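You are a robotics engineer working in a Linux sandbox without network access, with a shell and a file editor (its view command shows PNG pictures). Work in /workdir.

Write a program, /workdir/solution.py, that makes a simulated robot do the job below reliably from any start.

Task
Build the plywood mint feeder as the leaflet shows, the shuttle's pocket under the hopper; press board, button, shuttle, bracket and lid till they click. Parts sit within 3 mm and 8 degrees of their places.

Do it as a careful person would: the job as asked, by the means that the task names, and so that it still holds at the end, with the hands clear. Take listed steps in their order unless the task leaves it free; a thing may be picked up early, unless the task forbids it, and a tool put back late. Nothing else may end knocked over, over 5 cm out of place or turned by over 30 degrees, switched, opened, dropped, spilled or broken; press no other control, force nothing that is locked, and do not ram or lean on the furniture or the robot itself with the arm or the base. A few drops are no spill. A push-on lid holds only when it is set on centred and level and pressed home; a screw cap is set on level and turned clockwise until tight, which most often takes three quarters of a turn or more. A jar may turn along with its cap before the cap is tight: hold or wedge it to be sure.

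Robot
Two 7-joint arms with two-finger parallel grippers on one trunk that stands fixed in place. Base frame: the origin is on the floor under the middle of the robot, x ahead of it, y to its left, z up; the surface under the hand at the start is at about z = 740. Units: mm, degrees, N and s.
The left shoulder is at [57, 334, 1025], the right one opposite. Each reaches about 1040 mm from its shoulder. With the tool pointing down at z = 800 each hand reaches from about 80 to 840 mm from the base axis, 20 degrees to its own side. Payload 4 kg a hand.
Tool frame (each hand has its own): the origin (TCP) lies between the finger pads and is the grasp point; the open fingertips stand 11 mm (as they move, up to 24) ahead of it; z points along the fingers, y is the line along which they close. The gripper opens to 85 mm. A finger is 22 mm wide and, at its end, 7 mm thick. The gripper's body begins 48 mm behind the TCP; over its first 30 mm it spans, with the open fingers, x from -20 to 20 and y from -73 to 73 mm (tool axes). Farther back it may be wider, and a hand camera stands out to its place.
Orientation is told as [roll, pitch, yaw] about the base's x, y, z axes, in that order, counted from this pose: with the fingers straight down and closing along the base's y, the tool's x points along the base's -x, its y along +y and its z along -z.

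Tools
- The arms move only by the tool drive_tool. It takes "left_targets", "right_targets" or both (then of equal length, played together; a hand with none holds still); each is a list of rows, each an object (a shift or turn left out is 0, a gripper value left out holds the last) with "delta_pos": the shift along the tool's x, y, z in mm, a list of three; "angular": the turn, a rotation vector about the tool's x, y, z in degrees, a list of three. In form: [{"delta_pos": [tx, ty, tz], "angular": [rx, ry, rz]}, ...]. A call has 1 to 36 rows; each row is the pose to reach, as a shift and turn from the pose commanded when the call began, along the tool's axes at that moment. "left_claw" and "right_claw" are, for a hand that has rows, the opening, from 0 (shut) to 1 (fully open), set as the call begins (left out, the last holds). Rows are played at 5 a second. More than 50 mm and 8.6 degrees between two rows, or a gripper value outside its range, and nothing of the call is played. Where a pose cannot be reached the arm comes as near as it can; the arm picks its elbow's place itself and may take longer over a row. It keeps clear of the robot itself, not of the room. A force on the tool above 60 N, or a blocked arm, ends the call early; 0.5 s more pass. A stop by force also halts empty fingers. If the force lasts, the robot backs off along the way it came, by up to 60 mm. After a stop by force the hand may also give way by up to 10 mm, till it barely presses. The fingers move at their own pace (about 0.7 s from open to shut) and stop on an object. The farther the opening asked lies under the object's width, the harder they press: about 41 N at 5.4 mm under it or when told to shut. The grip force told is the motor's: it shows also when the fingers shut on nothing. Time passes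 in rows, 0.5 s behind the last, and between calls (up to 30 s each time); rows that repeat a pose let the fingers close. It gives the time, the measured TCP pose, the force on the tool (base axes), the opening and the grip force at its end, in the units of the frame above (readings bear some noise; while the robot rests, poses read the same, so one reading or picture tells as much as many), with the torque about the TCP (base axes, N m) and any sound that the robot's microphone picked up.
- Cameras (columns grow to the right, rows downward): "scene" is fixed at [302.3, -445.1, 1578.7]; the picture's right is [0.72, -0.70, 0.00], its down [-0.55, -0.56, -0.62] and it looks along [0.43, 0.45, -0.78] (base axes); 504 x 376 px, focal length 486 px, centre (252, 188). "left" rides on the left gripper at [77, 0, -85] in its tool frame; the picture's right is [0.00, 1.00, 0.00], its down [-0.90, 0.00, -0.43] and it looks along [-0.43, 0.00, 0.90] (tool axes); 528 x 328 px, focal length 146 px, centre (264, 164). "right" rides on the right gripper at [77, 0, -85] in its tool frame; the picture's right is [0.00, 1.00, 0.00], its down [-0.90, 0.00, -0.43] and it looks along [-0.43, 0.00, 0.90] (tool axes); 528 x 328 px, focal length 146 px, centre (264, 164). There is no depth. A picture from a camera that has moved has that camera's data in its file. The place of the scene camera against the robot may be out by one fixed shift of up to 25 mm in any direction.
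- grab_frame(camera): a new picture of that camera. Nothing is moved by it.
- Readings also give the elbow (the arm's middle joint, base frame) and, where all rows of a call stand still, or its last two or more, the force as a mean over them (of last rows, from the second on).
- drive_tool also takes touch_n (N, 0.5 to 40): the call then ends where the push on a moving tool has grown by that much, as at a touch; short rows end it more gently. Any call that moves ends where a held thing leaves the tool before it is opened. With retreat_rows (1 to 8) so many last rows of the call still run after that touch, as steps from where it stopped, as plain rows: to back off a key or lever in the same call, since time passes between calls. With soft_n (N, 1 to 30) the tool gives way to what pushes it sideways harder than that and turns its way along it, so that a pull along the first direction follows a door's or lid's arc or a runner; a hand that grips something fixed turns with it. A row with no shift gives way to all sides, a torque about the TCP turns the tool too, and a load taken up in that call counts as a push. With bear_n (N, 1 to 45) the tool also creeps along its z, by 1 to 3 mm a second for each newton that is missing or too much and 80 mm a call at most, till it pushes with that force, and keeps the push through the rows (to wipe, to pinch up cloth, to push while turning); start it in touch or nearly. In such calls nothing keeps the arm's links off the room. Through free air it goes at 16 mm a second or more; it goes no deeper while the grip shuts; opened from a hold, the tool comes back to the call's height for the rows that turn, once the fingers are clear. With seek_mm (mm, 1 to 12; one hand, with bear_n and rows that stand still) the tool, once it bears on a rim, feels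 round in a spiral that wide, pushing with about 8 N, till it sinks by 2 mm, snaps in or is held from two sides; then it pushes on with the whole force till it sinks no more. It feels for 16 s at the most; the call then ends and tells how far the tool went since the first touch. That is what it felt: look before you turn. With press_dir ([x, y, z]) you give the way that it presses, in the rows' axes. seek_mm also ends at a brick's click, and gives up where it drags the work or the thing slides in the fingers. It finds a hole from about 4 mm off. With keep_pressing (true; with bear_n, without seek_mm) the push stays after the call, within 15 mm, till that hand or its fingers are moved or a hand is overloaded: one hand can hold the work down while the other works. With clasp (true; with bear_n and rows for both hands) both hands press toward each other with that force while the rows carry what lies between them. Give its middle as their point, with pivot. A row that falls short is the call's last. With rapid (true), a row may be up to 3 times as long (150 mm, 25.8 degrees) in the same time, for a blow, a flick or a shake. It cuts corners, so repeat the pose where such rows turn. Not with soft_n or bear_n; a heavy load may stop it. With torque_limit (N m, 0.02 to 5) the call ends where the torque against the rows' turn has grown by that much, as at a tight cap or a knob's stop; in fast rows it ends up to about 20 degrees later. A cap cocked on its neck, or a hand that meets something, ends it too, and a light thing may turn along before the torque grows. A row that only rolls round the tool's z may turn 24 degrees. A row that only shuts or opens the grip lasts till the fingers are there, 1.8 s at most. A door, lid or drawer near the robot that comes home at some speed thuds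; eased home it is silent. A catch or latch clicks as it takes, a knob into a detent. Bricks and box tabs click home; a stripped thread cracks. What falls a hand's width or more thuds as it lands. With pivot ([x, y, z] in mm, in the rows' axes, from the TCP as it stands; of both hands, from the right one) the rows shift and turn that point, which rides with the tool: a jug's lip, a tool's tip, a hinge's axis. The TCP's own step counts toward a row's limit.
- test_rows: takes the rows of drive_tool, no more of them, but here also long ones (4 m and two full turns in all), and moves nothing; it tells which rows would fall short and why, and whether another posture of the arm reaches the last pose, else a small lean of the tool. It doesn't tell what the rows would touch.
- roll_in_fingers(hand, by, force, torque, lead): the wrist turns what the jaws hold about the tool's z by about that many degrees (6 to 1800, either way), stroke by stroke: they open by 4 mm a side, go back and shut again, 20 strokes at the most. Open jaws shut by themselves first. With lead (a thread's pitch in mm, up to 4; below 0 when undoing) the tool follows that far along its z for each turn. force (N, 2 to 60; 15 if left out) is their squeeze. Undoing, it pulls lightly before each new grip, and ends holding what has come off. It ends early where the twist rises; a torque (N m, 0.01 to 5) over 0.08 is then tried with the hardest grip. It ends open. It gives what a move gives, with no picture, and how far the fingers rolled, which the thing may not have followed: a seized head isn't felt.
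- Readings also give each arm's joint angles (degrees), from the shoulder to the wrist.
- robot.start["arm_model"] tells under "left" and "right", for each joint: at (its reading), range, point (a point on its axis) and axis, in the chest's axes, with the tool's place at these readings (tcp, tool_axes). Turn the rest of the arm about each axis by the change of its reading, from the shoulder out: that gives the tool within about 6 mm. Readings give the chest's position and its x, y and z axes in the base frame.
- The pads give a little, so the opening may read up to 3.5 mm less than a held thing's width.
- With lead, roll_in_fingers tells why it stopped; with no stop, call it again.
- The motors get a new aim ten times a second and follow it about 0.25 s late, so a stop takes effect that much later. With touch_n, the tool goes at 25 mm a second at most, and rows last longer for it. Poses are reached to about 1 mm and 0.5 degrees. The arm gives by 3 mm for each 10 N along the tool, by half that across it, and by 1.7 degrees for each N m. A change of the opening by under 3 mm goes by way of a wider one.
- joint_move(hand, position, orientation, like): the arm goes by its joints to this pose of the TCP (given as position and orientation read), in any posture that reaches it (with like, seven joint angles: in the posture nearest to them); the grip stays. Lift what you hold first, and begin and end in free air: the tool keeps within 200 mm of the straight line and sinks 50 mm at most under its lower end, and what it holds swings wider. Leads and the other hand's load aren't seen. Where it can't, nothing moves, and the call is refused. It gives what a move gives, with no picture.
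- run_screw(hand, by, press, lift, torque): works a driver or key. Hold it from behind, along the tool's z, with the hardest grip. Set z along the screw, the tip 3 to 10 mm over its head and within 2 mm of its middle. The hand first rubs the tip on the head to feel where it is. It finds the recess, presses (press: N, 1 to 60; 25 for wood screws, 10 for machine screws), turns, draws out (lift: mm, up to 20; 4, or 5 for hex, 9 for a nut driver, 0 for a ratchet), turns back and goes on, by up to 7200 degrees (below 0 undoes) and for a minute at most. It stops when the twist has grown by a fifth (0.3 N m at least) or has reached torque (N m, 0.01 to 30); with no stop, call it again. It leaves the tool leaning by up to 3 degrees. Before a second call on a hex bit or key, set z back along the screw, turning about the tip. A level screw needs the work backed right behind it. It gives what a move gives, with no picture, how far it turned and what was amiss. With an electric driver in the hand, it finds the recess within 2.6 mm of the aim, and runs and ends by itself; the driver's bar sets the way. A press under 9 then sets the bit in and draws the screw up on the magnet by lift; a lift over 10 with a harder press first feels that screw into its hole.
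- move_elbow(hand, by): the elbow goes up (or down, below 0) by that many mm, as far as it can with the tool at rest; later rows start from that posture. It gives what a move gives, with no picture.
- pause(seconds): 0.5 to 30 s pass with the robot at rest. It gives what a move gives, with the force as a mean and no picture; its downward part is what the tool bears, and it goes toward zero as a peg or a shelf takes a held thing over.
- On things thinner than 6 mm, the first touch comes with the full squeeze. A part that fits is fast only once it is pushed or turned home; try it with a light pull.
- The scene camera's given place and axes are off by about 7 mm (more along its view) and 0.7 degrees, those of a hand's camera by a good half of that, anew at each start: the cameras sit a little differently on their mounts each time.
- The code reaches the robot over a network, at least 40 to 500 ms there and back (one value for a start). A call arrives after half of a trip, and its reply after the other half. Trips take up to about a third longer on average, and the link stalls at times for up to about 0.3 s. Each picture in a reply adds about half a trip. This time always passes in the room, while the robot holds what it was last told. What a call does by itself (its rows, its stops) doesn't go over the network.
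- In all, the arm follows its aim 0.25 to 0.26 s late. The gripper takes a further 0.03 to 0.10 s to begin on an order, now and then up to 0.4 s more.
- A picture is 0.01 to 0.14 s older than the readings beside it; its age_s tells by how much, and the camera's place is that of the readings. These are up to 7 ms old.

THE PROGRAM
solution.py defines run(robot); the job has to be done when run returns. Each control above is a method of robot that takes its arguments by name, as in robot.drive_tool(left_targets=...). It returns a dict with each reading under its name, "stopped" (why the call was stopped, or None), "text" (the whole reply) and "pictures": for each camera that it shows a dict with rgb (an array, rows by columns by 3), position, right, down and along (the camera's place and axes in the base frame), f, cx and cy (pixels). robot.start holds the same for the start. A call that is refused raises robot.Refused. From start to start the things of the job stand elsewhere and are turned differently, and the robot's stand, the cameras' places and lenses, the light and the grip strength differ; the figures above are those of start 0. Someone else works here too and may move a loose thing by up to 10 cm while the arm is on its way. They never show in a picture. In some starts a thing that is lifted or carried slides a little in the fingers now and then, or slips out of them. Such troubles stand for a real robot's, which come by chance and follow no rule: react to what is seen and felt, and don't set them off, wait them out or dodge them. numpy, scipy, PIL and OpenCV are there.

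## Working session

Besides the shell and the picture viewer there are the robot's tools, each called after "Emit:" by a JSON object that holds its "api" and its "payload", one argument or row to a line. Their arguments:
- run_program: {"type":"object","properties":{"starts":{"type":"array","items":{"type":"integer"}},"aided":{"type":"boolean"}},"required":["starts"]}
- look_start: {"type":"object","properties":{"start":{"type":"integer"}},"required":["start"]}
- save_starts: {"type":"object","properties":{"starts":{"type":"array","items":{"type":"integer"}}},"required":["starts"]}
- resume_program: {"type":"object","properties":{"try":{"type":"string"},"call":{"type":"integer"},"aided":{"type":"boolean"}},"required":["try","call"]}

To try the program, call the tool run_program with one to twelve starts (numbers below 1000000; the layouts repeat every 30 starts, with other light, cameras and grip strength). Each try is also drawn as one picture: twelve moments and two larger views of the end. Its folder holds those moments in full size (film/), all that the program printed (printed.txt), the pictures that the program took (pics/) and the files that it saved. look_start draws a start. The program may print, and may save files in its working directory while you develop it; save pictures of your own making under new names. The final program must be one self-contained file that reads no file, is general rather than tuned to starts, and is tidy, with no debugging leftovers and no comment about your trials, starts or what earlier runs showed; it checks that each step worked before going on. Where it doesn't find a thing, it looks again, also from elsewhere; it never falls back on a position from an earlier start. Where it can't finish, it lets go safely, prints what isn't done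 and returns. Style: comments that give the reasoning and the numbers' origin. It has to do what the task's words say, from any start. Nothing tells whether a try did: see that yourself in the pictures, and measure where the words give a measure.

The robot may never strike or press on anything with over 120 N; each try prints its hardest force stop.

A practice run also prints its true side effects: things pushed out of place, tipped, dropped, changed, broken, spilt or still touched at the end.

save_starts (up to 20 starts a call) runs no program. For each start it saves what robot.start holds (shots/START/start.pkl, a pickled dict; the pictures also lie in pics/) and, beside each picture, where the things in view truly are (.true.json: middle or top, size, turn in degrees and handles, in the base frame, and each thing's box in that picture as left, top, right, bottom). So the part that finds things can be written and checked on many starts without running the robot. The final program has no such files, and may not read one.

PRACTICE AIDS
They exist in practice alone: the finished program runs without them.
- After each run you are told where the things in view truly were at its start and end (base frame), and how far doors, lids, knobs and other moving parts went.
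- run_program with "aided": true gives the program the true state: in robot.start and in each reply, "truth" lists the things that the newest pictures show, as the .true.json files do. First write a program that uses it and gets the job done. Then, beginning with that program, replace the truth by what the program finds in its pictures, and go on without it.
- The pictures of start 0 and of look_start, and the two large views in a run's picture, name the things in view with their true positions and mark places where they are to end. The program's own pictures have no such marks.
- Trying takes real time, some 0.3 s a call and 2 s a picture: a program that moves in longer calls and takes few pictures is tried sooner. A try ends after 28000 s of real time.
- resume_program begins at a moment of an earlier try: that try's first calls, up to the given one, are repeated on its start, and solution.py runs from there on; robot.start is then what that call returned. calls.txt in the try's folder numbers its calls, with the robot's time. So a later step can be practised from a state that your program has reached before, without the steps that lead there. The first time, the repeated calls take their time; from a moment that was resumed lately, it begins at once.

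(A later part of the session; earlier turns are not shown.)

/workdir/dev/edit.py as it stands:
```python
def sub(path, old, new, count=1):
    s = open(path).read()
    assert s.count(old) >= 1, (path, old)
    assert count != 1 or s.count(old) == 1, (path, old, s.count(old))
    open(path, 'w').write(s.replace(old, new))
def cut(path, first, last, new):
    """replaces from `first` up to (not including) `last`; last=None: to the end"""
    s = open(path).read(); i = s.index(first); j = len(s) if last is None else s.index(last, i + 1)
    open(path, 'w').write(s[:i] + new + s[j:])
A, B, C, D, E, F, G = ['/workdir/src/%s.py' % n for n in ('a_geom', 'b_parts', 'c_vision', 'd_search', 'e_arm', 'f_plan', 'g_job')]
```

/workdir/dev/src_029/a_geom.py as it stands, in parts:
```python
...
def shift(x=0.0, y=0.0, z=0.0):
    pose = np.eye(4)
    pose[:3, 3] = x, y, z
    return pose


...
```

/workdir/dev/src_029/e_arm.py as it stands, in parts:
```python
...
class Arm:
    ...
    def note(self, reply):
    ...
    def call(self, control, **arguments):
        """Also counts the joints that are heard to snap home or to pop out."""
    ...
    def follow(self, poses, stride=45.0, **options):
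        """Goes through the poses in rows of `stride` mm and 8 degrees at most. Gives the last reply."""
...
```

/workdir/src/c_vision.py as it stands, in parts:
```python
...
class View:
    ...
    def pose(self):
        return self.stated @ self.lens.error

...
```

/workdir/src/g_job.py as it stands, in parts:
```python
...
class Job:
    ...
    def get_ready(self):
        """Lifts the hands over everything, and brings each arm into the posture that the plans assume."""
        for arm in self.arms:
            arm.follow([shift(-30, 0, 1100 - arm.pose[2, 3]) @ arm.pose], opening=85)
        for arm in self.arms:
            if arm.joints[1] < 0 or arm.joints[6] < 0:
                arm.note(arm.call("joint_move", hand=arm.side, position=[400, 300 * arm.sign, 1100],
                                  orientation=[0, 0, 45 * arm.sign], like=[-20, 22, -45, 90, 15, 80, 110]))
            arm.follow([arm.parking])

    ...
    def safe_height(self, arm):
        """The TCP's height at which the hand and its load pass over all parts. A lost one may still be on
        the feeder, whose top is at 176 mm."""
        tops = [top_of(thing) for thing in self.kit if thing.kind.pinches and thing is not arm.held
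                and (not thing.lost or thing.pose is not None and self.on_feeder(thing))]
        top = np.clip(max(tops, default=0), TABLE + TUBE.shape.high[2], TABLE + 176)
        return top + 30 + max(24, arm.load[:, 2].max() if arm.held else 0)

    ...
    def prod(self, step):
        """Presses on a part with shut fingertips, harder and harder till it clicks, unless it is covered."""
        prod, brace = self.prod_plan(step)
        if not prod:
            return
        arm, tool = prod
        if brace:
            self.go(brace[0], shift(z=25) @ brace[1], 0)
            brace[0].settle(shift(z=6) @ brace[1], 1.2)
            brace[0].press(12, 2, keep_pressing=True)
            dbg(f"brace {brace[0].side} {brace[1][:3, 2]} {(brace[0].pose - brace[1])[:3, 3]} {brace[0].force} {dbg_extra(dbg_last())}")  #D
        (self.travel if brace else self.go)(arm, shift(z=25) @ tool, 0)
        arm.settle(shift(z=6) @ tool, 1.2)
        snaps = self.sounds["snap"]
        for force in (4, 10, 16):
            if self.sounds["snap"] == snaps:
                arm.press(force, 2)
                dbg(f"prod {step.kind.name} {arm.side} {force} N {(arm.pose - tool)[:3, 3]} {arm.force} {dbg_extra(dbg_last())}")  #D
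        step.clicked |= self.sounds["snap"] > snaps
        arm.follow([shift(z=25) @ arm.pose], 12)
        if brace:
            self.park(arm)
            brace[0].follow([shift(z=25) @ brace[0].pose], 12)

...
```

```bash
cd /workdir && sed -n 272,432p src/g_job.py
```

```text
                        for z in slides for angle in turns), key=worth_of)

        kind = arm.held.kind
        still, slid = best(np.zeros(6), [0], [0]), best((0, 0, 2, 0, 0, 0), range(0, 17, 4), [0])
        seen = slid if slid[1] > still[1] + 0.09 else still
        weight = apply(arm.seen, kind.weight) - (0, 0, tip_reach(arm.opening) - 6)
        lever = np.cross(weight, -view.tool[2, :3])[1]
        turned = slid  #D
        if abs(lever) > 5:
            turned = best((0, 0, 2, 0, 4, 0), (0, 4, 8), np.sign(lever) * np.array([4, 12, 20]))
            if turned[1] > slid[1] + 0.15 and lever * rotvec(turned[0] @ inv(arm.seen))[1] > 0:
                seen = turned
        dbg_grip(self, arm, view, "hover", [still, slid, turned], seen)  #D
        arm.grip, arm.seen = seen[0] @ inv(arm.seen) @ arm.grip, seen[0]
        arm.held.pose = arm.pose @ arm.grip
        # Small parts are mostly behind the fingers, and the shuttle is as pale as the deck under it.
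        return kind is SHUTTLE or max(seen[1], slid[1]) > (0.25 if kind in (WALL, DECK, BRACKET, LID) else 0.1)

    def take(self, move):
        """Looks at the thing from over it, grips it and notes how it lies between the pads."""
        arm, thing, pinch, opening = move.arm, move.thing, move.pinch, move.opening
        self.failures.update(move.manners)  # till it has worked
        self.go(arm, over(thing, move.take, opening), opening)
        if not self.confirm(thing, arm.look()):
            raise Trouble(f"the {thing.kind.name} lies the other way round")
        tool = thing.pose @ move.held
        arm.settle(shift(z=-16) @ over(thing, tool, opening), 1.2)
        for _ in range(3):  # a plate of 6 mm is squeezed out if the pads end a good 1 mm too high
            if (gap(arm.pose, tool)[0] > 1.5 or (arm.pose - tool)[2, 3] > 0.75) and abs(arm.force[2]) < 3:
                arm.follow([tool], 4, touch_n=8)
        dbg(f"take {thing.kind.name} {arm.side} tilt {lean(move.held @ TOOL_DOWN):.0f}/{lean(tool @ TOOL_DOWN):.0f} pinch {pinch.cost:.1f} w {pinch.width:.0f} cost {move.cost:.1f} off {(inv(tool) @ arm.pose)[:3, 3]}")  #D
        thing.lost = True  # unless all goes well, the fingers may have pushed it
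        if arm.pose[2, 3] > tool[2, 3] + 3:
            raise Trouble(f"the fingers did not get round the {thing.kind.name}")
        arm.fingers(pinch.width - 4.5 if pinch.thin else 0)  # 5.4 mm under the width gives the full force
        grip = inv(arm.pose) @ thing.pose
        middle, line = apply(grip, pinch.middle), grip[:3, :3] @ move.held[:3, 1]
        # The pads give by up to 3.5 mm; in a makeshift hold the part may also turn to a narrower side.
        if not (arm.grips and -3.5 - 0.2 * pinch.width * (pinch.cost > POOR) < arm.opening - pinch.width < 3):
            dbg(f"  opening {arm.opening} for {pinch.width}")  #D
            arm.fingers(opening)
            raise Trouble(f"the fingers did not close on the {thing.kind.name}")
        # The pads bring the part to their middle, and turn flat sides square to them.
        square = np.eye(4) if pinch.line is None else swing(line, np.array(Y_LINE))
        arm.grip = shift(middle[0], 0, middle[2]) @ square @ shift(*-middle) @ grip
        arm.held, arm.width, thing.lost, thing.taken_at = thing, arm.opening, False, thing.pose
        self.failures.subtract(move.manners)
        view = arm.look()
        arm.seen = self.see_grip(arm, view, arm.grip, (2, 1, 0, 1, 2, 2))[0]
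        dbg_grip(self, arm, view, "taken", [self.see_grip(arm, view, g, np.zeros(6)) for g in (arm.grip, arm.seen)], None)  #D
        self.shaken |= thing.strayed and self.at_feeder(thing)
        if move.way_out is not None:
            dbg(f"  way out {move.way_out}")  #D
            arm.follow([shift(z=2) @ arm.pose, shift(*move.way_out[:2], 2) @ arm.pose], 5, touch_n=10)

    def let_go(self, arm):
        thing, arm.held = arm.held, None
        arm.fingers(arm.width + LEAVE_PLAY)
        arm.follow([over(thing, arm.pose, arm.opening)], 12)

    def set_down(self, arm, goal, stays):
        """Lowers the held thing till it touches and lets go. Unless it `stays` so, it is looked for anew."""
        thing = arm.held
        self.go(arm, shift(z=20) @ goal @ inv(arm.grip))
        self.track_grip(arm, arm.look())
        arm.settle(shift(z=6) @ goal @ inv(arm.grip), 2)
        arm.press(4, 2.4)
        dbg(f"set down {thing.kind.name} lean {lean(goal):.0f} off {(thing.pose - goal)[:3, 3]} force {arm.force}")  #D
        thing.lost = True
        self.let_go(arm)
        if stays:
            self.put(thing, shift(*(thing.pose - goal)[:2, 3]) @ goal)
            self.confirm(thing, arm.look())

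    def proper_takes(self, thing):
        return takes(self.arms, thing, proper_grasps(thing.kind, thing.pose), self.things, self.failures)

    def move_aside(self, thing, holds):
        """Brings a thing to where it can be taken by one of the holds. The more often it has been moved
        in vain, the more the choice of its place and heading is left to chance."""
        kind, proper = thing.kind, self.proper_takes(thing)
        makeshift = functools.cache(lambda: takes(self.arms, thing, makeshift_grasps(kind, thing.pose),
                                                  self.things, self.failures)[:96])
        arms, laid = {arm for arm, _ in holds} or self.arms, kind.grounded(kind.rests[0])
        for number, attitudes in enumerate(ways_down(thing)):
            stays, places = number == 0, []
            for cost, place in spare_places(arms, thing, room_needed(kind, stays), self.things, self.area):
                useless = stays and not within(holds, place @ laid)
                places.append((cost + self.chance.uniform(0, thing.moves) + 3 * useless, place))

            def goals_for(move):
                rests = map(kind.grounded, attitudes(move))
                return [(cost, place @ rest) for rest in rests for cost, place in places]

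            move = first_move(proper, goals_for, self.things) or first_move(makeshift(), goals_for, self.things)
            if move:
                self.take(move)
                thing.moves += 1
                return self.set_down(move.arm, move.goal, stays)
        raise Trouble(f"there is no way to take the {kind.name}")

    def put_away(self, arm):
        thing, kind = arm.held, arm.held.kind
        for rest in (kind.rests[0], thing.pose):
            places = spare_places([arm], thing, room_needed(kind, rest is kind.rests[0]), self.things, self.area)
            goal = best_drop(arm, [(cost, place @ kind.grounded(rest)) for cost, place in places], self.things)
            if goal is not None:
                return self.set_down(arm, goal, rest is kind.rests[0])
        raise Trouble(f"there is no place for the {kind.name}")

    def carry_base(self, places):
        """Sets the base down at the best of the places, which come with their costs, if there is a way."""
        move = best_move(self.proper_takes(self.base), lambda _: places, self.things)
        if move:
            self.take(move)
            self.shaken = any(part.kind not in (BOARD, BUTTON) for part in self.built)  # these two are fast
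            self.set_down(move.arm, move.goal, True)
        return move is not None

    def fetch_base(self):
        """Brings the base to where both hands reach all of it, if it isn't there and there is room. If it
        lies on something, any other place is better."""
        places = base_places(self.arms, self.base, self.things, self.area)
        self.base_handy = any(pose is self.base.pose for _, pose in places) or self.carry_base(places[:200])
        if not self.base_handy and is_raised(self.base.pose):
            self.move_aside(self.base, [])

    # --- Building ---

    def missing_clicks(self):
        clicking = sum(step.click_point is not None and step.part is not None for step in self.steps)
        return clicking - self.sounds["snap"] + self.sounds["pop"]

    def track_base(self, views):
        others = self.others(self.base)
        pose = fit(BASE.shape, self.base.pose, views, (3, 3, 0, 0, 0, 2), bodies(others))
        worth = merit(BASE, pose, views, others)
        dbg(f"  base {worth:.2f} shift {(pose - self.base.pose)[:2, 3]} turn {wrap(heading(pose) - heading(self.base.pose)):.2f} {dbg_off(BASE, pose)}")  #D
        if worth < 0.5:  # the base is large and sharp, and gets over 0.6 in its right place
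            self.base.lost = True
            raise Trouble("the base is not where it was")
        self.put(self.base, pose)

    def seats(self, step):
        """The poses in the base's frame at which the step's part is right."""
        seat = step.seat
        if step.host:
            play = step.host.part.seat @ inv(step.host.seat)
            seat = shift(*(apply(play, seat[:3, 3]) - seat[:3, 3])[:2]) @ seat
        return [seat @ twin for twin in twins(step.kind)]

    def misfit(self, step, pose):
        """How far that pose is from the step's seat, as a share of the 3 mm and 8 degrees allowed."""
        local, centre = inv(self.base.pose) @ pose, step.kind.shape.centre
        angle = min(gap(local, seat)[1] for seat in self.seats(step)) if step.kind.folds else lean(local)
        return max(np.linalg.norm(apply(local, centre) - apply(self.seats(step)[0], centre)) / 3, angle / 8)

    def insert(self, arm, step, seat, beside):
        """Sets the held part on its seat, or that far beside it, and tells whether it went in.

        5 N seats a part that is over its place, and is too little to shove the base or to turn the part
```

```bash
cd /workdir && cat src/e_arm.py
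```

```text
# ---------------------------------------------------------------------------
# The arms
# ---------------------------------------------------------------------------

UPPER_ARM, FOREARM, HAND_LENGTH = 421.0, 314.5, 309.5  # as the robot's arm model gives them


class Trouble(Exception):
    """A move or a step that did not go as meant."""


def clearance(points, things):
    """How near the points come to the things or the table; 30 mm stands for anything farther."""
    least = min(30.0, points[:, 2].min() - TABLE + 2)  # the table's height is sure, the rest to 2 mm
    low, high = points.min(0), points.max(0)
    for thing in things:
        shape = thing.kind.shape
        if np.linalg.norm(np.clip(thing.middle, low, high) - thing.middle) < shape.radius + least:
            local = apply(inv(thing.pose), points)
            local = local[shape.boxes(local, 30)]
            if len(local):
                least = min(least, shape.depth_of(local).min())
    return least


@functools.lru_cache(None)
def hand_points(opening):
    return np.r_[hand_shape(min(opening, 85)).skin, WRIST.skin[::2]]


def hand_at(pose, opening):
    """A hand, as a thing that is in the other hand's way."""
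    return Thing(Kind("hand", Shape(*hand_shape(int(np.clip(opening, 0, 85))).solids, *WRIST.solids), HAND), pose)


def turned_apart(pose):
    """The tool's orientation as a tilt (a rotation vector) on top of a yaw."""
    tilt = swing(-UP, pose[:3, 2])
    return rotvec(tilt), heading(inv(tilt) @ pose @ TOOL_DOWN)


def glide(a, b, laps):
    """Poses from a to b that turn about the vertical the short way, plus so many whole turns."""
    (tilt_a, yaw_a), (tilt_b, yaw_b) = turned_apart(a), turned_apart(b)
    spin = wrap(yaw_b - yaw_a) + 360 * laps
    count = math.ceil(max(gap(a, b)[0] / 30, (abs(spin) + np.linalg.norm(tilt_b - tilt_a)) / 7.5, 1))
    return [shift(*(a[:3, 3] + share * (b - a)[:3, 3])) @ turn(*(tilt_a + share * (tilt_b - tilt_a)))
            @ turn(z=yaw_a + share * spin) @ TOOL_DOWN for share in np.linspace(0, 1, count + 1)]


class Arm:
    """One arm with its hand and camera.

    `held` is the thing in the hand, `grip` its pose in the tool's frame and `width` the opening on
    it. `seen` is that pose as the hand's camera makes it out, to compare later pictures with.
    """

    def __init__(self, robot, side, sounds):
        self.robot, self.side, self.sign = robot, side, 1 if side == "left" else -1
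        self.shoulder = np.array([60.0, 330.0 * self.sign, 1025.0])
        self.parking = self.own(420, 470, 1060, 60)
        self.lens, self.sounds = Lens(), sounds
        self.held = self.grip = self.width = self.seen = None
        self.note(robot.start)
        self.mount = inv(self.pose) @ picture_pose(robot.start["pictures"][side])

    def own(self, x, y, z, yaw, tilt=0.0):
        """A pose that is given for the left arm, mirrored to this one's side."""
        return shift(x, y * self.sign, z) @ turn(z=yaw * self.sign) @ turn(y=-tilt) @ TOOL_DOWN

    def note(self, reply):
        self.pose = shift(*reply[self.side + "_position"])
        self.pose[:3, :3] = Rotation.from_euler("xyz", reply[self.side + "_orientation"], True).as_matrix()
        self.pose = self.pose @ TOOL_DOWN
        self.opening, self.joints = reply[self.side + "_opening"], reply[self.side + "_joint angles"]
        self.force = np.array(reply[self.side + "_contact_force"])
        self.grips = self.opening > 2 and reply[self.side + "_finger_force"] > 2
        if self.held:
            self.held.pose = self.pose @ self.grip
        return reply

    def call(self, control, **arguments):
        """Also counts the joints that are heard to snap home or to pop out."""
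        try:
            reply = getattr(self.robot, control)(**arguments)
        except self.robot.Refused as refusal:
            raise Trouble(str(refusal)) from refusal
        for sound in ("snap", "pop"):
            self.sounds[sound] += (reply.get("heard") or "").count(sound)
        dbg_call(control, reply)  #D
        return reply

    @property
    def load(self):
        """Points on the held thing, in the tool's frame."""
        return apply(self.grip, self.held.kind.shape.skin[::3]) if self.held else None

    def look(self, past_load=False):
        picture = self.call("grab_frame", camera=self.side)["pictures"][self.side]
        load = [apply(self.grip, self.held.kind.shape.corners)] if past_load and self.held else []
        return View(picture, self.lens, picture_pose(picture) @ inv(self.mount), self.opening, load)

    # --- What the arm can reach ---

    def posture(self, pose):
        """The wrist's place and its three angles, with the elbow at its highest."""
        wrist = pose[:3, 3] - HAND_LENGTH * pose[:3, 2]
        span, along = np.linalg.norm(wrist - self.shoulder), unit(wrist - self.shoulder)
        over = unit(UP - along * along[2])
        bend = math.acos(np.clip((span ** 2 + FOREARM ** 2 - UPPER_ARM ** 2) / (2 * span * FOREARM), -1, 1))
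        forearm = math.cos(bend) * along - math.sin(bend) * over
        under = -math.sin(bend) * along - math.cos(bend) * over
        x, y, z = forearm @ pose[:3, :3]
        aside = math.atan2(pose[:3, 2] @ np.cross(forearm, under), pose[:3, 2] @ under)
        return wrist, span, *np.degrees([aside, math.acos(np.clip(z, -1, 1)), -self.sign * math.atan2(y, x)])

    def strain(self, pose):
        """How much of its room the arm uses up at this pose: over 1, the pose is ruled out.

        The bounds keep off the stretched arm (735 mm), the straight wrist, the joints' stops (175,
        117 and 175 degrees), the other arm's parking place and whatever stands beside the mat.
        """
        wrist, span, fifth, sixth, seventh = self.posture(pose)
        across = self.sign * np.array([wrist[1], pose[1, 3]])
        return max(abs(span - 520) / 198, abs(fifth) / 130, abs(sixth - 64) / 48, abs(seventh) / 160,
                   *np.abs(across - 180) / 390, (620 - wrist[0]) / 440)

    def route(self, start, end, things, load=None):
        """Poses that go up, across and down again, or None.

        The way across is 20 mm over whatever is under the hand and its load (points in the tool's
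        frame), so that a part that slips has not far to fall. The leaflet and the other hand are too
        tall for that: where they are in the way, the hand first draws back from them.
        """
        points = np.r_[hand_points(round(self.opening))[::6], hand_points(20)[::6]]
        points = points if load is None else np.r_[points, load]
        tall = [thing for thing in things if thing.kind is LEAFLET or thing.kind.colour == HAND]
        floor = ndimage.grey_dilation(height_map([thing for thing in things if thing not in tall]), size=9) + 20
        backs = [shift(*(unit((self.shoulder - pose[:3, 3]) * (1, 0.5, 0)) * 130)) @ pose for pose in (start, end)]
        for stops in ([start, end], [start, backs[1], end], [start, backs[0], end], [start, *backs, end]):
            poses = []
            for a, b in zip(stops, stops[1:]):
                ways = [glide(a, b, laps) for laps in (0, -1, 1)]
                poses += min(ways, key=lambda way: np.abs(np.unwrap([self.posture(pose)[4] for pose in way],
                                                                    period=360)).max().round())[bool(poses):]
            placed = np.array([apply(pose, points) for pose in poses])
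            heights = np.array([pose[2, 3] for pose in poses])
            heights += np.maximum(0, (floor[cell_of(placed)] - placed[..., 2]).max(1))
            if load is None:  # what it is on its way to may have been moved into its path
                heights = np.maximum(heights, min(end[2, 3], TABLE + 180))
            # The arm cuts corners, so it climbs early and sinks late, and never dips between two humps.
            heights = ndimage.maximum_filter1d(heights, 3) if np.ptp(heights) < 150 else heights
            heights = np.minimum(np.maximum.accumulate(heights), np.maximum.accumulate(heights[::-1])[::-1])
            poses = [shift(z=height - pose[2, 3]) @ pose for pose, height in zip(poses, heights)]
            worst = max(1.0, self.strain(start), self.strain(end)) + 0.05
            nearest = min(10, *[clearance(apply(pose, points), tall) - 1 for pose in (start, end)])
            if all(self.strain(pose) < worst and clearance(apply(pose, points), tall) > nearest for pose in poses):
                return [poses[0], *poses, poses[-1], end, end]
        return None

    # --- Moves ---

    def drive(self, poses, opening=None, **options):
        """One call. Rows count from the pose as it was read, so that errors don't add up."""
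        rows = [{"delta_pos": step[:3, 3].tolist(), "angular": rotvec(step).tolist()}
                for step in inv(self.pose) @ np.array(poses)]
        if opening is not None:
            options[self.side + "_claw"] = float(np.clip(opening / 85, 0, 1))
        reply = self.note(self.call("drive_tool", **{self.side + "_targets": rows}, **options))
        dbg_reply(self, reply, options, poses[-1])  #D
        if self.held and (not self.grips or "left the tool" in (reply["stopped"] or "")):
            self.held.lost, self.held = True, None
            raise Trouble("the part left the fingers")
        return reply

    def follow(self, poses, stride=45.0, **options):
        """Goes through the poses in rows of `stride` mm and 8 degrees at most. Gives the last reply."""
        poses = list(poses)
        while True:
            rows = [self.pose]
            while poses and len(rows) <= 20:  # so that a call turns by less than half a turn
                distance, angle = gap(rows[-1], poses[0])
                count = math.ceil(max(distance / stride, angle / 8, 1e-3))
                rows.append(between(rows[-1], poses.pop(0) if count == 1 else poses[0], 1 / count))
            reply = self.drive(rows[1:], **options)
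            if reply["stopped"] and "touch_n" in options:
                return reply
            distance, angle = gap(self.pose, rows[-1])
            if reply["stopped"] or distance > 25 or angle > 5:
                raise Trouble(reply["stopped"] or f"the {self.side} hand fell short")
            if not poses:
                return reply

    def travel(self, target, things, opening=None):
        """Goes to the target without touching the things; the fingers open on the way up."""
        poses = self.route(self.pose, target, [thing for thing in things if thing is not self.held], self.load)
        if poses is None:
            raise Trouble(f"the {self.side} hand has no free way")
        if gap(self.pose, poses[0])[0] > 5:
            self.follow(poses[:2], 20 if self.held else 30)
        self.follow(poses[1:], 30 if self.held else 45, opening=opening)

    def fingers(self, opening):
        self.drive([self.pose], opening)

    def press(self, force, seconds, **options):
        """Creeps straight down till it bears with that force."""
        return self.drive([self.pose] * round(5 * seconds), bear_n=force,
                          press_dir=(-self.pose[2, :3]).tolist(), **options)

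    def settle(self, target, within, pivot=(0, 0, 0)):
        """Brings a point of the tool over its place at the target, unless it touches something.

        Each move ends some 0.5 mm astray and one under 0.7 mm is not made, so it tries a few times,
        going up and down by turns.
        """
        for _ in range(7):
            off = apply(target, pivot) - apply(self.pose, pivot)
            if np.linalg.norm(off[:2]) < within and abs(off[2]) < 2.5 and gap(self.pose, target)[1] < 0.7:
                return
            goal = shift(z=(0 if np.linalg.norm(off) > 1.2 else 1.2 if off[2] > 0 else -1.2)) @ target
            feel = {"touch_n": 5} if off[2] < -3 else {}
            if self.follow([goal, goal], 5 if feel else 20, **feel)["stopped"]:
                return
```

```bash
cd /workdir && grep -n "inspect\|OUT OF\|TROUBLE\|prod \|fell short\|find again" runs/030_start97/log.txt | cut -c1-190 | tail -60; echo; grep -n "TROUBLE\|fell short\|set down" runs/030_start92/log.txt | cut -c1-220 | tail -20
```

```text
132:[704/325]   inspect wall 0.69 misfit 0.32 showing 86 <T [ 0.1  1.1 -0.3] y2 t0/2>
133:[704/325]   inspect wall 0.73 misfit 0.43 showing 97 <T [-0.  -0.7 -1.1] y-0 t0/0>
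134:[704/325]   inspect deck 0.87 misfit 0.20 showing 337 <T [ 0.2 -0.3 -0.3] y0 t0/0>
135:[704/325]   inspect shuttle 0.64 misfit 0.19 showing 269 <T [ 0.5 -0.4  0.5] y-1 t0/1>
136:[704/325]   inspect bracket 0.58 misfit 0.26 showing 940 <T [-0.7  0.  -0.3] y-0 t0/1>
143:(v78)[768/342] TROUBLE the tube is not where it was
144:[788/351] find again tube 0.94 (array([ 675.1, -150.6,  752.8]), 169, 89) <T [-0.   0.3 -0.2] y0 t90/89>
146:(v82)(v83)(v84)[822/358]   inspect board 0.75 misfit 0.07 showing 505 <T [ 0.   0.1 -0.2] y0 t0/0>
147:[822/358]   inspect button 0.74 misfit 0.55 showing 331 <T [-0.1  0.3 -0.1] y0 t0/1>
148:[822/358]   inspect cup 0.29 misfit 1.34 showing 58 <T [ 1.4  0.1 -0.1] y0 t0/11>
149:[822/358]   inspect servo 0.00 misfit 0.23 showing 0 <T [3.6 2.2 5. ] y0 t16/0>
150:[822/358]   inspect wall 0.42 misfit 1.78 showing 77 <T [ 0.4  0.4 -5.2] y0 t1/1>
151:[822/358]   inspect wall 0.19 misfit 0.59 showing 94 <T [4.2 0.6 6.9] y0 t11/5>
152:[822/358]   inspect deck 0.20 misfit 0.63 showing 323 <T [ 8.8 -0.3  9.7] y3 t15/1>
153:[822/358] OUT OF PLACE deck 0.45 22.43 <T [1.7 0.6 7.6] y-180 t15/165>
154:[822/358]   inspect shuttle 0.14 misfit 0.93 showing 210 <T [8.7 3.9 6.9] y-1 t16/7>
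155:[822/358]   inspect bracket 0.11 misfit 0.43 showing 649 <T [13.3  1.1  8.8] y3 t15/3>
156:[822/358] OUT OF PLACE bracket 0.61 5.51 <T [0.1 0.1 0.3] y-1 t15/15>
170:[943/400] find again deck 0.69 (array([376.7, 214.3, 757.7]), 88, 158) <T [-0.3  0.7 -0.2] y0 t158/158>
176:[1025/425] find again deck 0.65 (array([ 432.1, -258.7,  754. ]), 59, 30) <T [-0.1  0.4 -0.1] y-0 t29/30>
181:[1068/431] TROUBLE the fingers did not close on the deck
183:[1088/440] find again deck 0.66 (array([ 444.3, -265.3,  753.9]), 61, 30) <T [-0.3  0.   0.1] y0 t29/30>
189:[1162/462] find again deck 0.65 (array([ 464.8, -492.9,  753.6]), 34, 29) <T [ 0.3 -0.3  0.2] y0 t29/29>
194:[1206/469] TROUBLE the fingers did not close on the deck
195:[1225/478] find again deck 0.67 (array([ 457. , -489.4,  769.2]), 15, 89) <T [ 0.2  0.2 -0.3] y0 t90/89>
196:(v112)(v113)(v114)[1260/484] prod shuttle left 4 N [ -0.5   0.7 -15.4] [-0.2  0.1  0.2] 
197:[1263/485] prod shuttle left 10 N [ -0.1   1.  -57.8] [0.4 0.3 0. ] 
198:[1266/486] prod shuttle left 16 N [  0.1   0.6 -80.7] [-5.7  3.4 15.5] 
200:[1289/494] prod button right 4 N [ 1.4 -0.6 -5.9] [-2.2 -0.2  4.1] 
201:[1292/495] prod button right 10 N [ 1.6 -0.1 -6.3] [-5.2 -1.9 10. ] 
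202:[1294/496] prod button right 16 N [ 1.8 -0.3 -6.8] [-6.  -2.3 15.7] 
204:[1317/504] prod board left 4 N [ 0.6 -0.4  4.7] [-0.5  0.8  4.6] 
205:[1320/505] prod board left 10 N [ 0.7 -0.5  4. ] [-3.1  0.  10.1] 
206:[1322/506] prod board left 16 N [ 3.4 -1.9 -1. ] [-0.4  0.  16.3] 
216:[1352/517] TROUBLE the fingers did not get round the deck
217:[1371/526] find again deck 0.67 (array([ 457. , -489.2,  769.1]), 15, 90) <T [ 0.2 -0.  -0.1] y0 t90/90>
223:[1456/552] find again deck 0.94 (array([ 401.3, -257. ,  740.6]), -149, 0) <T [-0.3  0.  -0.6] y-0 t0/0>
229:[1488/561] TROUBLE the base is not where it was
230:[1507/569] find again base 0.80 (array([545. ,  15.1, 740. ]), -71, 0) <T [ 0.  -0.1 -0.5] y-0 t0/0>
238:(v134)(v135)(v136)[1558/590]   inspect board 0.64 misfit 0.30 showing 663 <T [-0.7  0.3  0.1] y-1 t0/2>
239:[1558/590]   inspect button 0.69 misfit 0.48 showing 313 <T [-0.3 -0.   0.1] y0 t0/2>
240:[1558/590]   inspect cup 0.35 misfit 1.24 showing 62 <T [-2.9  2.1 -0.9] y0 t0/6>
241:[1558/590]   inspect servo 0.00 misfit 0.23 showing 0 <T [-204.9 -477.3  -60. ] y157 t90/0>
242:[1558/590]   inspect wall 0.69 misfit 0.22 showing 125 <T [-0.6  0.5 -0.3] y-0 t0/0>
243:[1558/590]   inspect wall 0.67 misfit 0.41 showing 116 <T [-0.3 -0.4 -0.4] y-2 t0/1>
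244:[1558/590]   inspect deck 0.88 misfit 0.24 showing 393 <T [ 0.5  0.6 -0.2] y-0 t0/0>
245:[1558/590]   inspect shuttle 0.03 misfit 0.58 showing 571 <T [-148.2 -532.   -66.8] y-79 t90/3>
280:[1753/680] prod lid left 4 N [ 0.8 -0.2  0.8] [-0.5 -0.7  2.8] 
281:[1755/681] prod lid left 10 N [ 1.5 -1.1 -0.6] [-1.3  0.6 10.1] {'heard': 'snap'} 
285:(v156)(v157)(v158)[1790/695]   inspect board 0.70 misfit 0.23 showing 502 <T [-0.3  0.3  0.4] y-0 t0/1>
286:[1790/695]   inspect button 0.68 misfit 0.54 showing 247 <T [-0.2 -0.1 -0.1] y0 t0/3>
287:[1790/695]   inspect cup 0.26 misfit 1.10 showing 44 <T [-1.7  2.7 -0. ] y0 t0/9>
288:[1790/695]   inspect servo 0.00 misfit 0.23 showing 0 <T [-204.7 -477.4  -60. ] y157 t90/0>
289:[1790/695]   inspect wall 0.79 misfit 0.33 showing 90 <T [-0.6  0.4 -0.1] y-0 t0/0>
290:[1790/695]   inspect wall 0.80 misfit 0.44 showing 62 <T [0.2 0.4 1.1] y0 t0/1>
291:[1790/695]   inspect deck 0.89 misfit 0.21 showing 204 <T [0.5 1.1 0.1] y-0 t0/1>
292:[1790/695]   inspect shuttle 0.10 misfit 2.32 showing 196 <T [-144.3 -531.9  -68.5] y-65 t90/7>
293:[1790/695]   inspect bracket 0.57 misfit 0.37 showing 268 <T [ 0.5  0.2 -1.4] y-1 t0/3>
294:[1790/695]   inspect tube 0.53 misfit 0.27 showing 82 <T [ 0.9  0.3 -0.7] y0 t0/1>
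295:[1790/695]   inspect lid 0.76 misfit 0.26 showing 306 <T [0.8 0.2 0.5] y0 t0/2>

35:[176/82] TROUBLE the part left the fingers
43:(v20)[281/111] set down button lean 90 off [ 0.5 -0.3 -0.2] force [ 0.3 -0.8  4.6]
49:(v26)[339/134] set down button lean 0 off [-0.1  0.2  2.1] force [-0.7 -0.4  2.7]
73:[423/184] TROUBLE the part left the fingers
82:(v47)[508/216] TROUBLE the part left the fingers
85:[509/217] TROUBLE stopped in row 2 (left hand): the held thing left the tool; the commanded pose is now the measured one
108:[627/273] TROUBLE the part left the fingers
123:(v72)[710/310] set down wall lean 90 off [ 0.8 -0.9  1.1] force [-0.2 -0.4  4.4]
129:[740/325] TROUBLE the part left the fingers
141:(v84)[826/351] set down wall lean 90 off [0.6 0.6 0.6] force [ 0.4 -0.8  3.7]
163:[900/392] TROUBLE the part left the fingers
176:[991/418] TROUBLE the part left the fingers
203:(v118)[1143/467] TROUBLE the deck lies the other way round
205:(v119)[1166/470] TROUBLE the deck lies the other way round
210:(v122)[1210/484] set down deck lean 30 off [ -1.2  -0.4 -10.1] force [-1.3  0.9  0. ]
212:[1222/489] TROUBLE the left hand fell short
214:[1223/490] TROUBLE the left hand fell short
216:[1224/491] TROUBLE the left hand fell short
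218:[1225/492] TROUBLE the left hand fell short
220:[1226/493] TROUBLE the left hand fell short
```

```bash
cd /workdir && sed -n 204,226p runs/030_start92/log.txt | cut -c1-260; ls runs/030_start92 | grep -v '^v[0-9]' ; grep -n "" runs/030_start92/calls.txt | sed -n '482,492p' | cut -c1-260; cat dev/z_debug.py | head -80
```

```text
[1166/470] confirm deck [0.71, 0.85, 0.6] moved [  1.4 179.5] False <T [ 0.   0.2 -0.1] y-0 t162/162>
(v119)[1166/470] TROUBLE the deck lies the other way round
[1190/474] confirm deck [0.75, 0.64, 0.63] moved [0.9 0.4] False <T [ 0.5  1.  -0. ] y-0 t162/162>
(v120)[1195/476] take deck left tilt 101/61 pinch 4.8 w 61 cost 9.5 off [-0.4 -0.4  0. ]
[1197/478]   grip taken deck o 61.6 f 28.9 0.31 | 0.53 [-0.4  1.7  0.8] [-2.2 -0.4  0. ] <T [0.6 2.5 0.3] y3 t162/162>
(v121)[1205/482]   grip hover deck o 58.5 f 26.5 0.08 | *0.39 [-0.   0.   2.7] [ 0. -0. -0.] | 0.41 [-2.8 -0.   1.7] [ 0.  -2.3 -0. ] <T [-1.6 17.4  9. ] y-16 t31/30>
(v122)[1210/484] set down deck lean 30 off [ -1.2  -0.4 -10.1] force [-1.3  0.9  0. ]
[1222/489]     miss left [ -5.9 -14.3  -0.9] 37.9 {'left_claw': 1.0}
[1222/489] TROUBLE the left hand fell short
[1223/490]     miss left [ -6.  -15.4  -0.7] 38.1 {'left_claw': 1.0}
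[1223/490] TROUBLE the left hand fell short
[1224/491]     miss left [ -7.1 -15.1   0.6] 38.1 {'left_claw': 1.0}
[1224/491] TROUBLE the left hand fell short
[1225/492]     miss left [ -8.1 -14.6   0.4] 37.5 {'left_claw': 1.0}
[1225/492] TROUBLE the left hand fell short
[1226/493]     miss left [ -8.1 -14.6   0.3] 37.5 {'left_claw': 1.0}
[1226/493] TROUBLE the left hand fell short
[1227/494]     miss left [ -9.3 -15.5  -0.4] 37.1 {'left_claw': 1.0}
[1228/495]     miss left [ -1.3   0.2 -11. ] 0.1 {}
[1229/496]     miss left [  -9.9 -274.2 -141. ] 25.7 {}
[1229/496] FINAL base <T [ 0.3  0.8 -0.5] y0 t0/0>
[1229/496] FINAL board True <T [0.2 0.1 0. ] y0 t0/0>
[1229/496] FINAL button True <T [-0.6  0.6  1.5] y0 t0/0>
calls.txt
film
film.png
log.txt
pics
printed.txt
solution.py
482:482 1205.4 s grab_frame
483:483 1207.3 s drive_tool
484:484 1210.3 s drive_tool
485:485 1211.3 s drive_tool
486:486 1213.0 s drive_tool
487:487 1214.2 s drive_tool
488:488 1218.8 s drive_tool
489:489 1221.7 s drive_tool
490:490 1222.7 s drive_tool
491:491 1223.8 s drive_tool
492:492 1224.8 s drive_tool


# ---- debug helpers (development builds only) ----
import pickle as _pickle, atexit as _atexit
np.set_printoptions(precision=1, suppress=True, linewidth=220)
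_D = dict(n=0, clock=0.0, calls=0, log=open("log.txt", "w"), job=None)
def dbg(text):
    print(f"[{_D['clock']:.0f}/{_D['calls']}] {text}", file=_D["log"], flush=True)
def dbg_start(job):
    _D["job"] = job
def dbg_extra(reply):
    if not reply: return ""
    known = ("clock", "left", "right", "chest", "text", "pictures", "truth", "arm_model")
    more = {k: v for k, v in reply.items() if not k.startswith(known) and v}
    lines = [l for l in reply["text"].split("\n") if not l.startswith(known) and not l.startswith(tuple(more))]
    return f"{more} {lines or ''}" if more or lines else ""
def dbg_call(control, reply):
    _D["calls"] += 1; _D["reply"] = reply
    if "left_finger_force" in reply: _D["ff"] = {s: reply[s + "_finger_force"] for s in ("left", "right")}
    _D["clock"] = reply.get("clock", _D["clock"])
    if control != "drive_tool" and reply.get("heard"): dbg(f"    {control} heard {reply['heard']}")
    if reply.get("truth"): _D["truth"] = reply["truth"]
    if _D["clock"] > 3000 and not _D.get("over"):
        _D["over"] = True; _D["job"].troubles = 99
        for s in _D["job"].steps: s.tries = 99
def dbg_reply(arm, reply, options, aim):
    miss = gap(arm.pose, aim)
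    if "bear_n" not in options and (miss[0] > 7.5 or miss[1] > 2):
        dbg(f"    miss {arm.side} {(arm.pose - aim)[:3, 3]} {miss[1]:.1f} {options}")
    if "bear_n" not in options and dbg_extra(reply):
        dbg(f"    reply {arm.side} {options} F {arm.force} {dbg_extra(reply)}")
def dbg_view(job, view, tag, scene, others):
    _D["n"] += 1
    im = cv2.resize(np.clip(view.rgb[:, :, ::-1], 0, 255).astype("u1"), None, fx=2, fy=2, interpolation=cv2.INTER_CUBIC).copy()
    for i, (sh, T) in enumerate(scene):
        P, a, off, cl = view.edges(sh, T, scene[:i] + scene[i + 1:] + list(others), 2)
        for p, o, c in zip(view.project(P), off, cl):
            cv2.circle(im, tuple(((p + .5) * 2).astype(int)), 0, (255, 255, 0) if c * np.exp(-o * o) > .4 else (255, 0, 255), -1)
    cv2.putText(im, f"{_D['n']} {tag} t={_D['clock']:.0f}", (270, 20), 0, 0.6, (0, 255, 255), 1)
    cv2.imwrite(f"v{_D['n']:03d}_{tag}.jpg", im, [1, 92])
    _pickle.dump(dict(rgb=np.float16(view.rgb), stated=view.stated, error=view.lens.error, tool=view.tool, focal=view.focal, middle=view.middle,
                      opening=[round(a.opening) for a in job.arms if a.lens is view.lens][0],
                      things=[(t.kind.name, t.pose, t.seat) for t in job.things if t.kind.name != 'hand'], truth=_D.get('truth'), poses=[T for _, T in scene],
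                      lenses=[(a.lens.error, a.lens.mat) for a in job.arms]), open(f"v{_D['n']:03d}_{tag}.pkl", "wb"))
    _D["log"].write(f"(v{_D['n']})")
def dbg_restore(robot, path):
    d = _pickle.load(open(path, "rb"))
    robot.start["pictures"] = {s: robot.grab_frame(camera=s)["pictures"][s] for s in ("left", "right")}
    job = Job(robot)
    kinds = {k.name: k for k in (*SEARCH_ORDER, LEAFLET)}
    for name, pose, seat in d["things"]:
        t = next(t for t in job.kit if t.kind.name == name and t.lost); t.pose, t.seat, t.lost = pose, seat, False
        if t.kind is BASE: job.base = t
    job.area = (MAP_X > 285) & (MAP_X < 1010) & (np.abs(MAP_Y) < 600)
    for arm, (error, mat) in zip(job.arms, d.get("lenses", [(d["error"], None)] * 2)):
        arm.lens.error, arm.lens.mat, arm.lens.area = error, mat, job.area
    return job
def dbg_truth(job, side, names):
    for t in job.robot.grab_frame(camera=side).get("truth", []):
        if any(n in t["name"] for n in names): print("   ", {k: v for k, v in t.items() if k not in ("box", "size")})
_NAMES = {'feeder base': BASE, 'micro servo': SERVO, 'catch cup': CUP, 'feeder wall': WALL, 'feeder deck': DECK, 'hopper tube': TUBE, 'feeder controller board': BOARD,
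          'feed button': BUTTON, 'mint shuttle': SHUTTLE, 'hopper bracket': BRACKET, 'hopper lid': LID}
def dbg_off(kind, pose, axes=np.eye(3)):
    """truth minus belief"""
    ts = [t for t in _D.get("truth") or [] if _NAMES.get(t["name"]) is kind]
    if not ts or pose is None: return ""
    c = apply(pose, kind.shape.centre); t = min(ts, key=lambda t: np.linalg.norm(t["centre"] - c))
    dy = wrap((t["yaw"] - heading(pose)) * kind.folds) / max(kind.folds, 1)
    return f"<T {(t['centre'] - c) @ axes} y{dy:.0f} t{t['tilt']}/{lean(pose):.0f}>"
def dbg_last(): return _D.get("reply")
def dbg_grip(job, arm, view, tag, options, chosen):
    shape, first = arm.held.kind.shape, options[0][0]
    text = " | ".join(f"{'*' if o is chosen else ''}{o[1]:.2f} {apply(o[0], shape.centre) - apply(first, shape.centre)} {rotvec(o[0] @ inv(first))}" for o in options[1:])
    dbg(f"  grip {tag} {arm.held.kind.name} o {arm.opening} f {_D.get('ff', {}).get(arm.side)} {options[0][1]:.2f} | {text} {dbg_off(arm.held.kind, view.tool @ arm.grip, view.tool[:3, :3])}")
    dbg_view(job, view, tag, [(shape, view.tool @ first)], bodies(job.others(arm.held)))
def dbg_final(job):
    truth = {}
    for cam in ("left", "right", "scene"):
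        for t in job.arms[0].robot.grab_frame(camera=cam).get("truth", []): truth[t["name"], tuple(t["centre"])] = t
    _D["truth"] = list(truth.values())
```

```bash
cd /workdir && grep -h "inspect " runs/02[568]_start*/log.txt | awk '{k=$3; w=$4; s=$8; if (s>100) print k, w, s}' | sort -k1,1 -k2,2n | awk '{n[$1]++; if (n[$1]<=3) printf "%s %s (%s); ", $1,$2,$3} END {print ""; for (k in n) printf "%s:%d ", k, n[k]; print ""}'; grep -h "inspect " runs/0{29,30}_start*/log.txt | awk '{k=$3; w=$4; s=$8; if (s>100 && w<0.25) print}' | cut -c1-130; grep -h "prod " runs/02[568]_start*/log.txt | sed 's/\[/ [ /g; s/\]/ ] /g' | awk '{for(i=1;i<=NF;i++) if ($i=="prod") {print $(i+1), $(i+8)}}' | sort -k1,1 -k2,2n | awk '{if (!($1 in lo)) lo[$1]=$2; hi[$1]=$2; n[$1]++} END {for (k in n) print k, n[k], lo[k], hi[k]}'
```

```text
board 0.54 (500); board 0.57 (490); board 0.62 (484); bracket 0.45 (256); bracket 0.47 (273); bracket 0.48 (248); button 0.61 (207); button 0.62 (217); button 0.62 (237); cup 0.59 (197); cup 0.63 (193); deck 0.79 (264); deck 0.79 (278); deck 0.81 (367); lid 0.66 (287); lid 0.67 (293); lid 0.69 (266); servo 0.60 (307); servo 0.62 (298); shuttle 0.66 (187); shuttle 0.68 (173); shuttle 0.69 (162); tube 0.50 (314); wall 0.70 (122); wall 0.72 (432); wall 0.73 (126); 
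shuttle:40 servo:2 board:48 lid:35 tube:1 deck:41 wall:9 cup:2 bracket:39 button:44 
[822/358]   inspect deck 0.20 misfit 0.63 showing 323 <T [ 8.8 -0.3  9.7] y3 t15/1>
[822/358]   inspect shuttle 0.14 misfit 0.93 showing 210 <T [8.7 3.9 6.9] y-1 t16/7>
[822/358]   inspect bracket 0.11 misfit 0.43 showing 649 <T [13.3  1.1  8.8] y3 t15/3>
[1558/590]   inspect shuttle 0.03 misfit 0.58 showing 571 <T [-148.2 -532.   -66.8] y-79 t90/3>
[1790/695]   inspect shuttle 0.10 misfit 2.32 showing 196 <T [-144.3 -531.9  -68.5] y-65 t90/7>
board 9 -3.5 -1.
lid 72 -1.1 1.
bracket 10 -0.8 -0.5
```

```bash
cd /workdir && cp -r src dev/src_030 && cat > /tmp/e.py <<'EOF'
exec(open('/workdir/dev/edit.py').read())
sub(E, '''    it. `seen` is that pose as the hand's camera makes it out, to compare later pictures with.
''', '''    it. `seen` is that pose as the hand's camera makes it out, to compare later pictures with. The arm
    is `twisted` while its posture may be another than the one that the plans assume.
''')
sub(E, '''        self.note(robot.start)
''', '''        self.note(robot.start)
        self.twisted = self.joints[1] < 0 or self.joints[6] < 0
''')
sub(E, '''            if reply["stopped"] or distance > 25 or angle > 5:
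                raise''', '''            if reply["stopped"] or distance > 25 or angle > 5:
                self.twisted = True
                raise''')
sub(E, '''    def fingers(self, opening):
''', '''    def untwist(self):
        """Goes into the assumed posture by its joints. That swings wide, so it first draws up and back."""
        place = [400, 300 * self.sign, 1100]
        with contextlib.suppress(Trouble):
            self.follow([shift(*(place - self.pose[:3, 3])) @ self.pose])
        self.note(self.call("joint_move", hand=self.side, position=place, orientation=[0, 0, 45 * self.sign],
                            like=[-20, 22, -45, 90, 15, 80, 110]))
        self.twisted = False

    def fingers(self, opening):
''')
sub(G, '''            if arm.joints[1] < 0 or arm.joints[6] < 0:
                arm.note(arm.call("joint_move", hand=arm.side, position=[400, 300 * arm.sign, 1100],
                                  orientation=[0, 0, 45 * arm.sign], like=[-20, 22, -45, 90, 15, 80, 110]))
''', '''            if arm.twisted:
                arm.untwist()
''')
EOF
python3 /tmp/e.py; grep -n "twisted" src/*.py; cat dev/z_debug.py | sed -n 80,140p
```

```text
src/e_arm.py:58:    is `twisted` while its posture may be another than the one that the plans assume.
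src/e_arm.py:68:        self.twisted = self.joints[1] < 0 or self.joints[6] < 0
src/e_arm.py:194:                self.twisted = True
src/e_arm.py:215:        self.twisted = False
src/g_job.py:128:            if arm.twisted:
    _D["truth"] = list(truth.values())
    dbg("FINAL base " + dbg_off(BASE, job.base.pose))
    for step in job.steps:
        dbg(f"FINAL {step.kind.name} {step.part is not None} {dbg_off(step.kind, job.base.pose @ step.seat, job.base.pose[:3, :3])}")
_DROP = 0.0
if _DROP:
    _travel = Arm.travel
    def _travel_and_drop(self, target, things, opening=None):
        """practice only: opens the fingers somewhere on the way, once for each part at most"""
        rng = _D.setdefault("rng", np.random.default_rng(int(abs(self.robot.start["left_position"][0]) * 10) + _SEED))
        if self.held and (self.held.kind is BASE) == (_SEED >= 100) and self.held not in _D.setdefault("tested", set()):
            _D["tested"].add(self.held)
            poses = self.route(self.pose, target, [t for t in things if t is not self.held], self.load)
            if poses and rng.random() < _DROP:
                near = [k for k in range(1, len(poses) - 1) if np.linalg.norm((poses[k][:3, 3] - _D['job'].base.middle)[:2]) < 110]
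                k = int(rng.choice(near)) if near and _SEED % 2 == 0 else int(rng.integers(1, len(poses) - 1))
                self.follow(poses[:k], 30)
                dbg(f"PRACTICE DROP {self.held.kind.name} at {k}/{len(poses)} {apply(inv(_D['job'].base.pose), self.held.middle)}")
                self.follow(poses[k:k + 3], 30, opening=self.width + 10)
        return _travel(self, target, things, opening)
    Arm.travel = _travel_and_drop
```

```bash
cd /workdir && cat > /tmp/e.py <<'EOF'
exec(open('/workdir/dev/edit.py').read())
sub(E, '''                self.twisted = True
''', '''                self.twisted = not reply["stopped"]
''')
cut(E, '    def untwist(self):', '    def fingers(self', '''    def untwist(self):
        """Goes into the assumed posture by its joints. That swings wide, so it first draws up and back."""
        place, start = [400, 300 * self.sign, 1100], self.pose
        with contextlib.suppress(Trouble):
            self.follow([shift(z=max(0, 1000 - start[2, 3])) @ start, shift(*(place - start[:3, 3])) @ start])
        self.twisted = False
        self.note(self.call("joint_move", hand=self.side, position=place, orientation=[0, 0, 45 * self.sign],
                            like=[-20, 22, -45, 90, 15, 80, 110]))

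''')
sub(G, '''        for arm in self.arms:
            if arm.pose[2, 3] < self.safe_height(arm):
''', '''        for arm in self.arms:
            if arm.twisted:
                arm.untwist()
            elif arm.pose[2, 3] < self.safe_height(arm):
''')
# a prod that meets nothing
sub(G, '''        for force in (4, 10, 16):
            if self.sounds["snap"] == snaps:
''', '''        for force in (4, 10, 16):
            self.shaken |= (arm.pose - tool)[2, 3] < -10  # it has found nothing to press on
            if self.sounds["snap"] == snaps and not self.shaken:
''')
EOF
grep -n "shaken" src/*.py
```

```text
src/g_job.py:59:        self.shaken = False  # something may have struck the feeder since it was last looked over
src/g_job.py:321:        self.shaken |= thing.strayed and self.at_feeder(thing)
src/g_job.py:386:            self.shaken = any(part.kind not in (BOARD, BUTTON) for part in self.built)  # these two are fast
src/g_job.py:493:            self.shaken = True
src/g_job.py:605:        self.shaken = False
src/g_job.py:633:            self.base_handy, self.shaken = False, bool(self.built)
src/g_job.py:638:                self.shaken |= self.at_feeder(thing)
src/g_job.py:662:            if self.shaken:
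```

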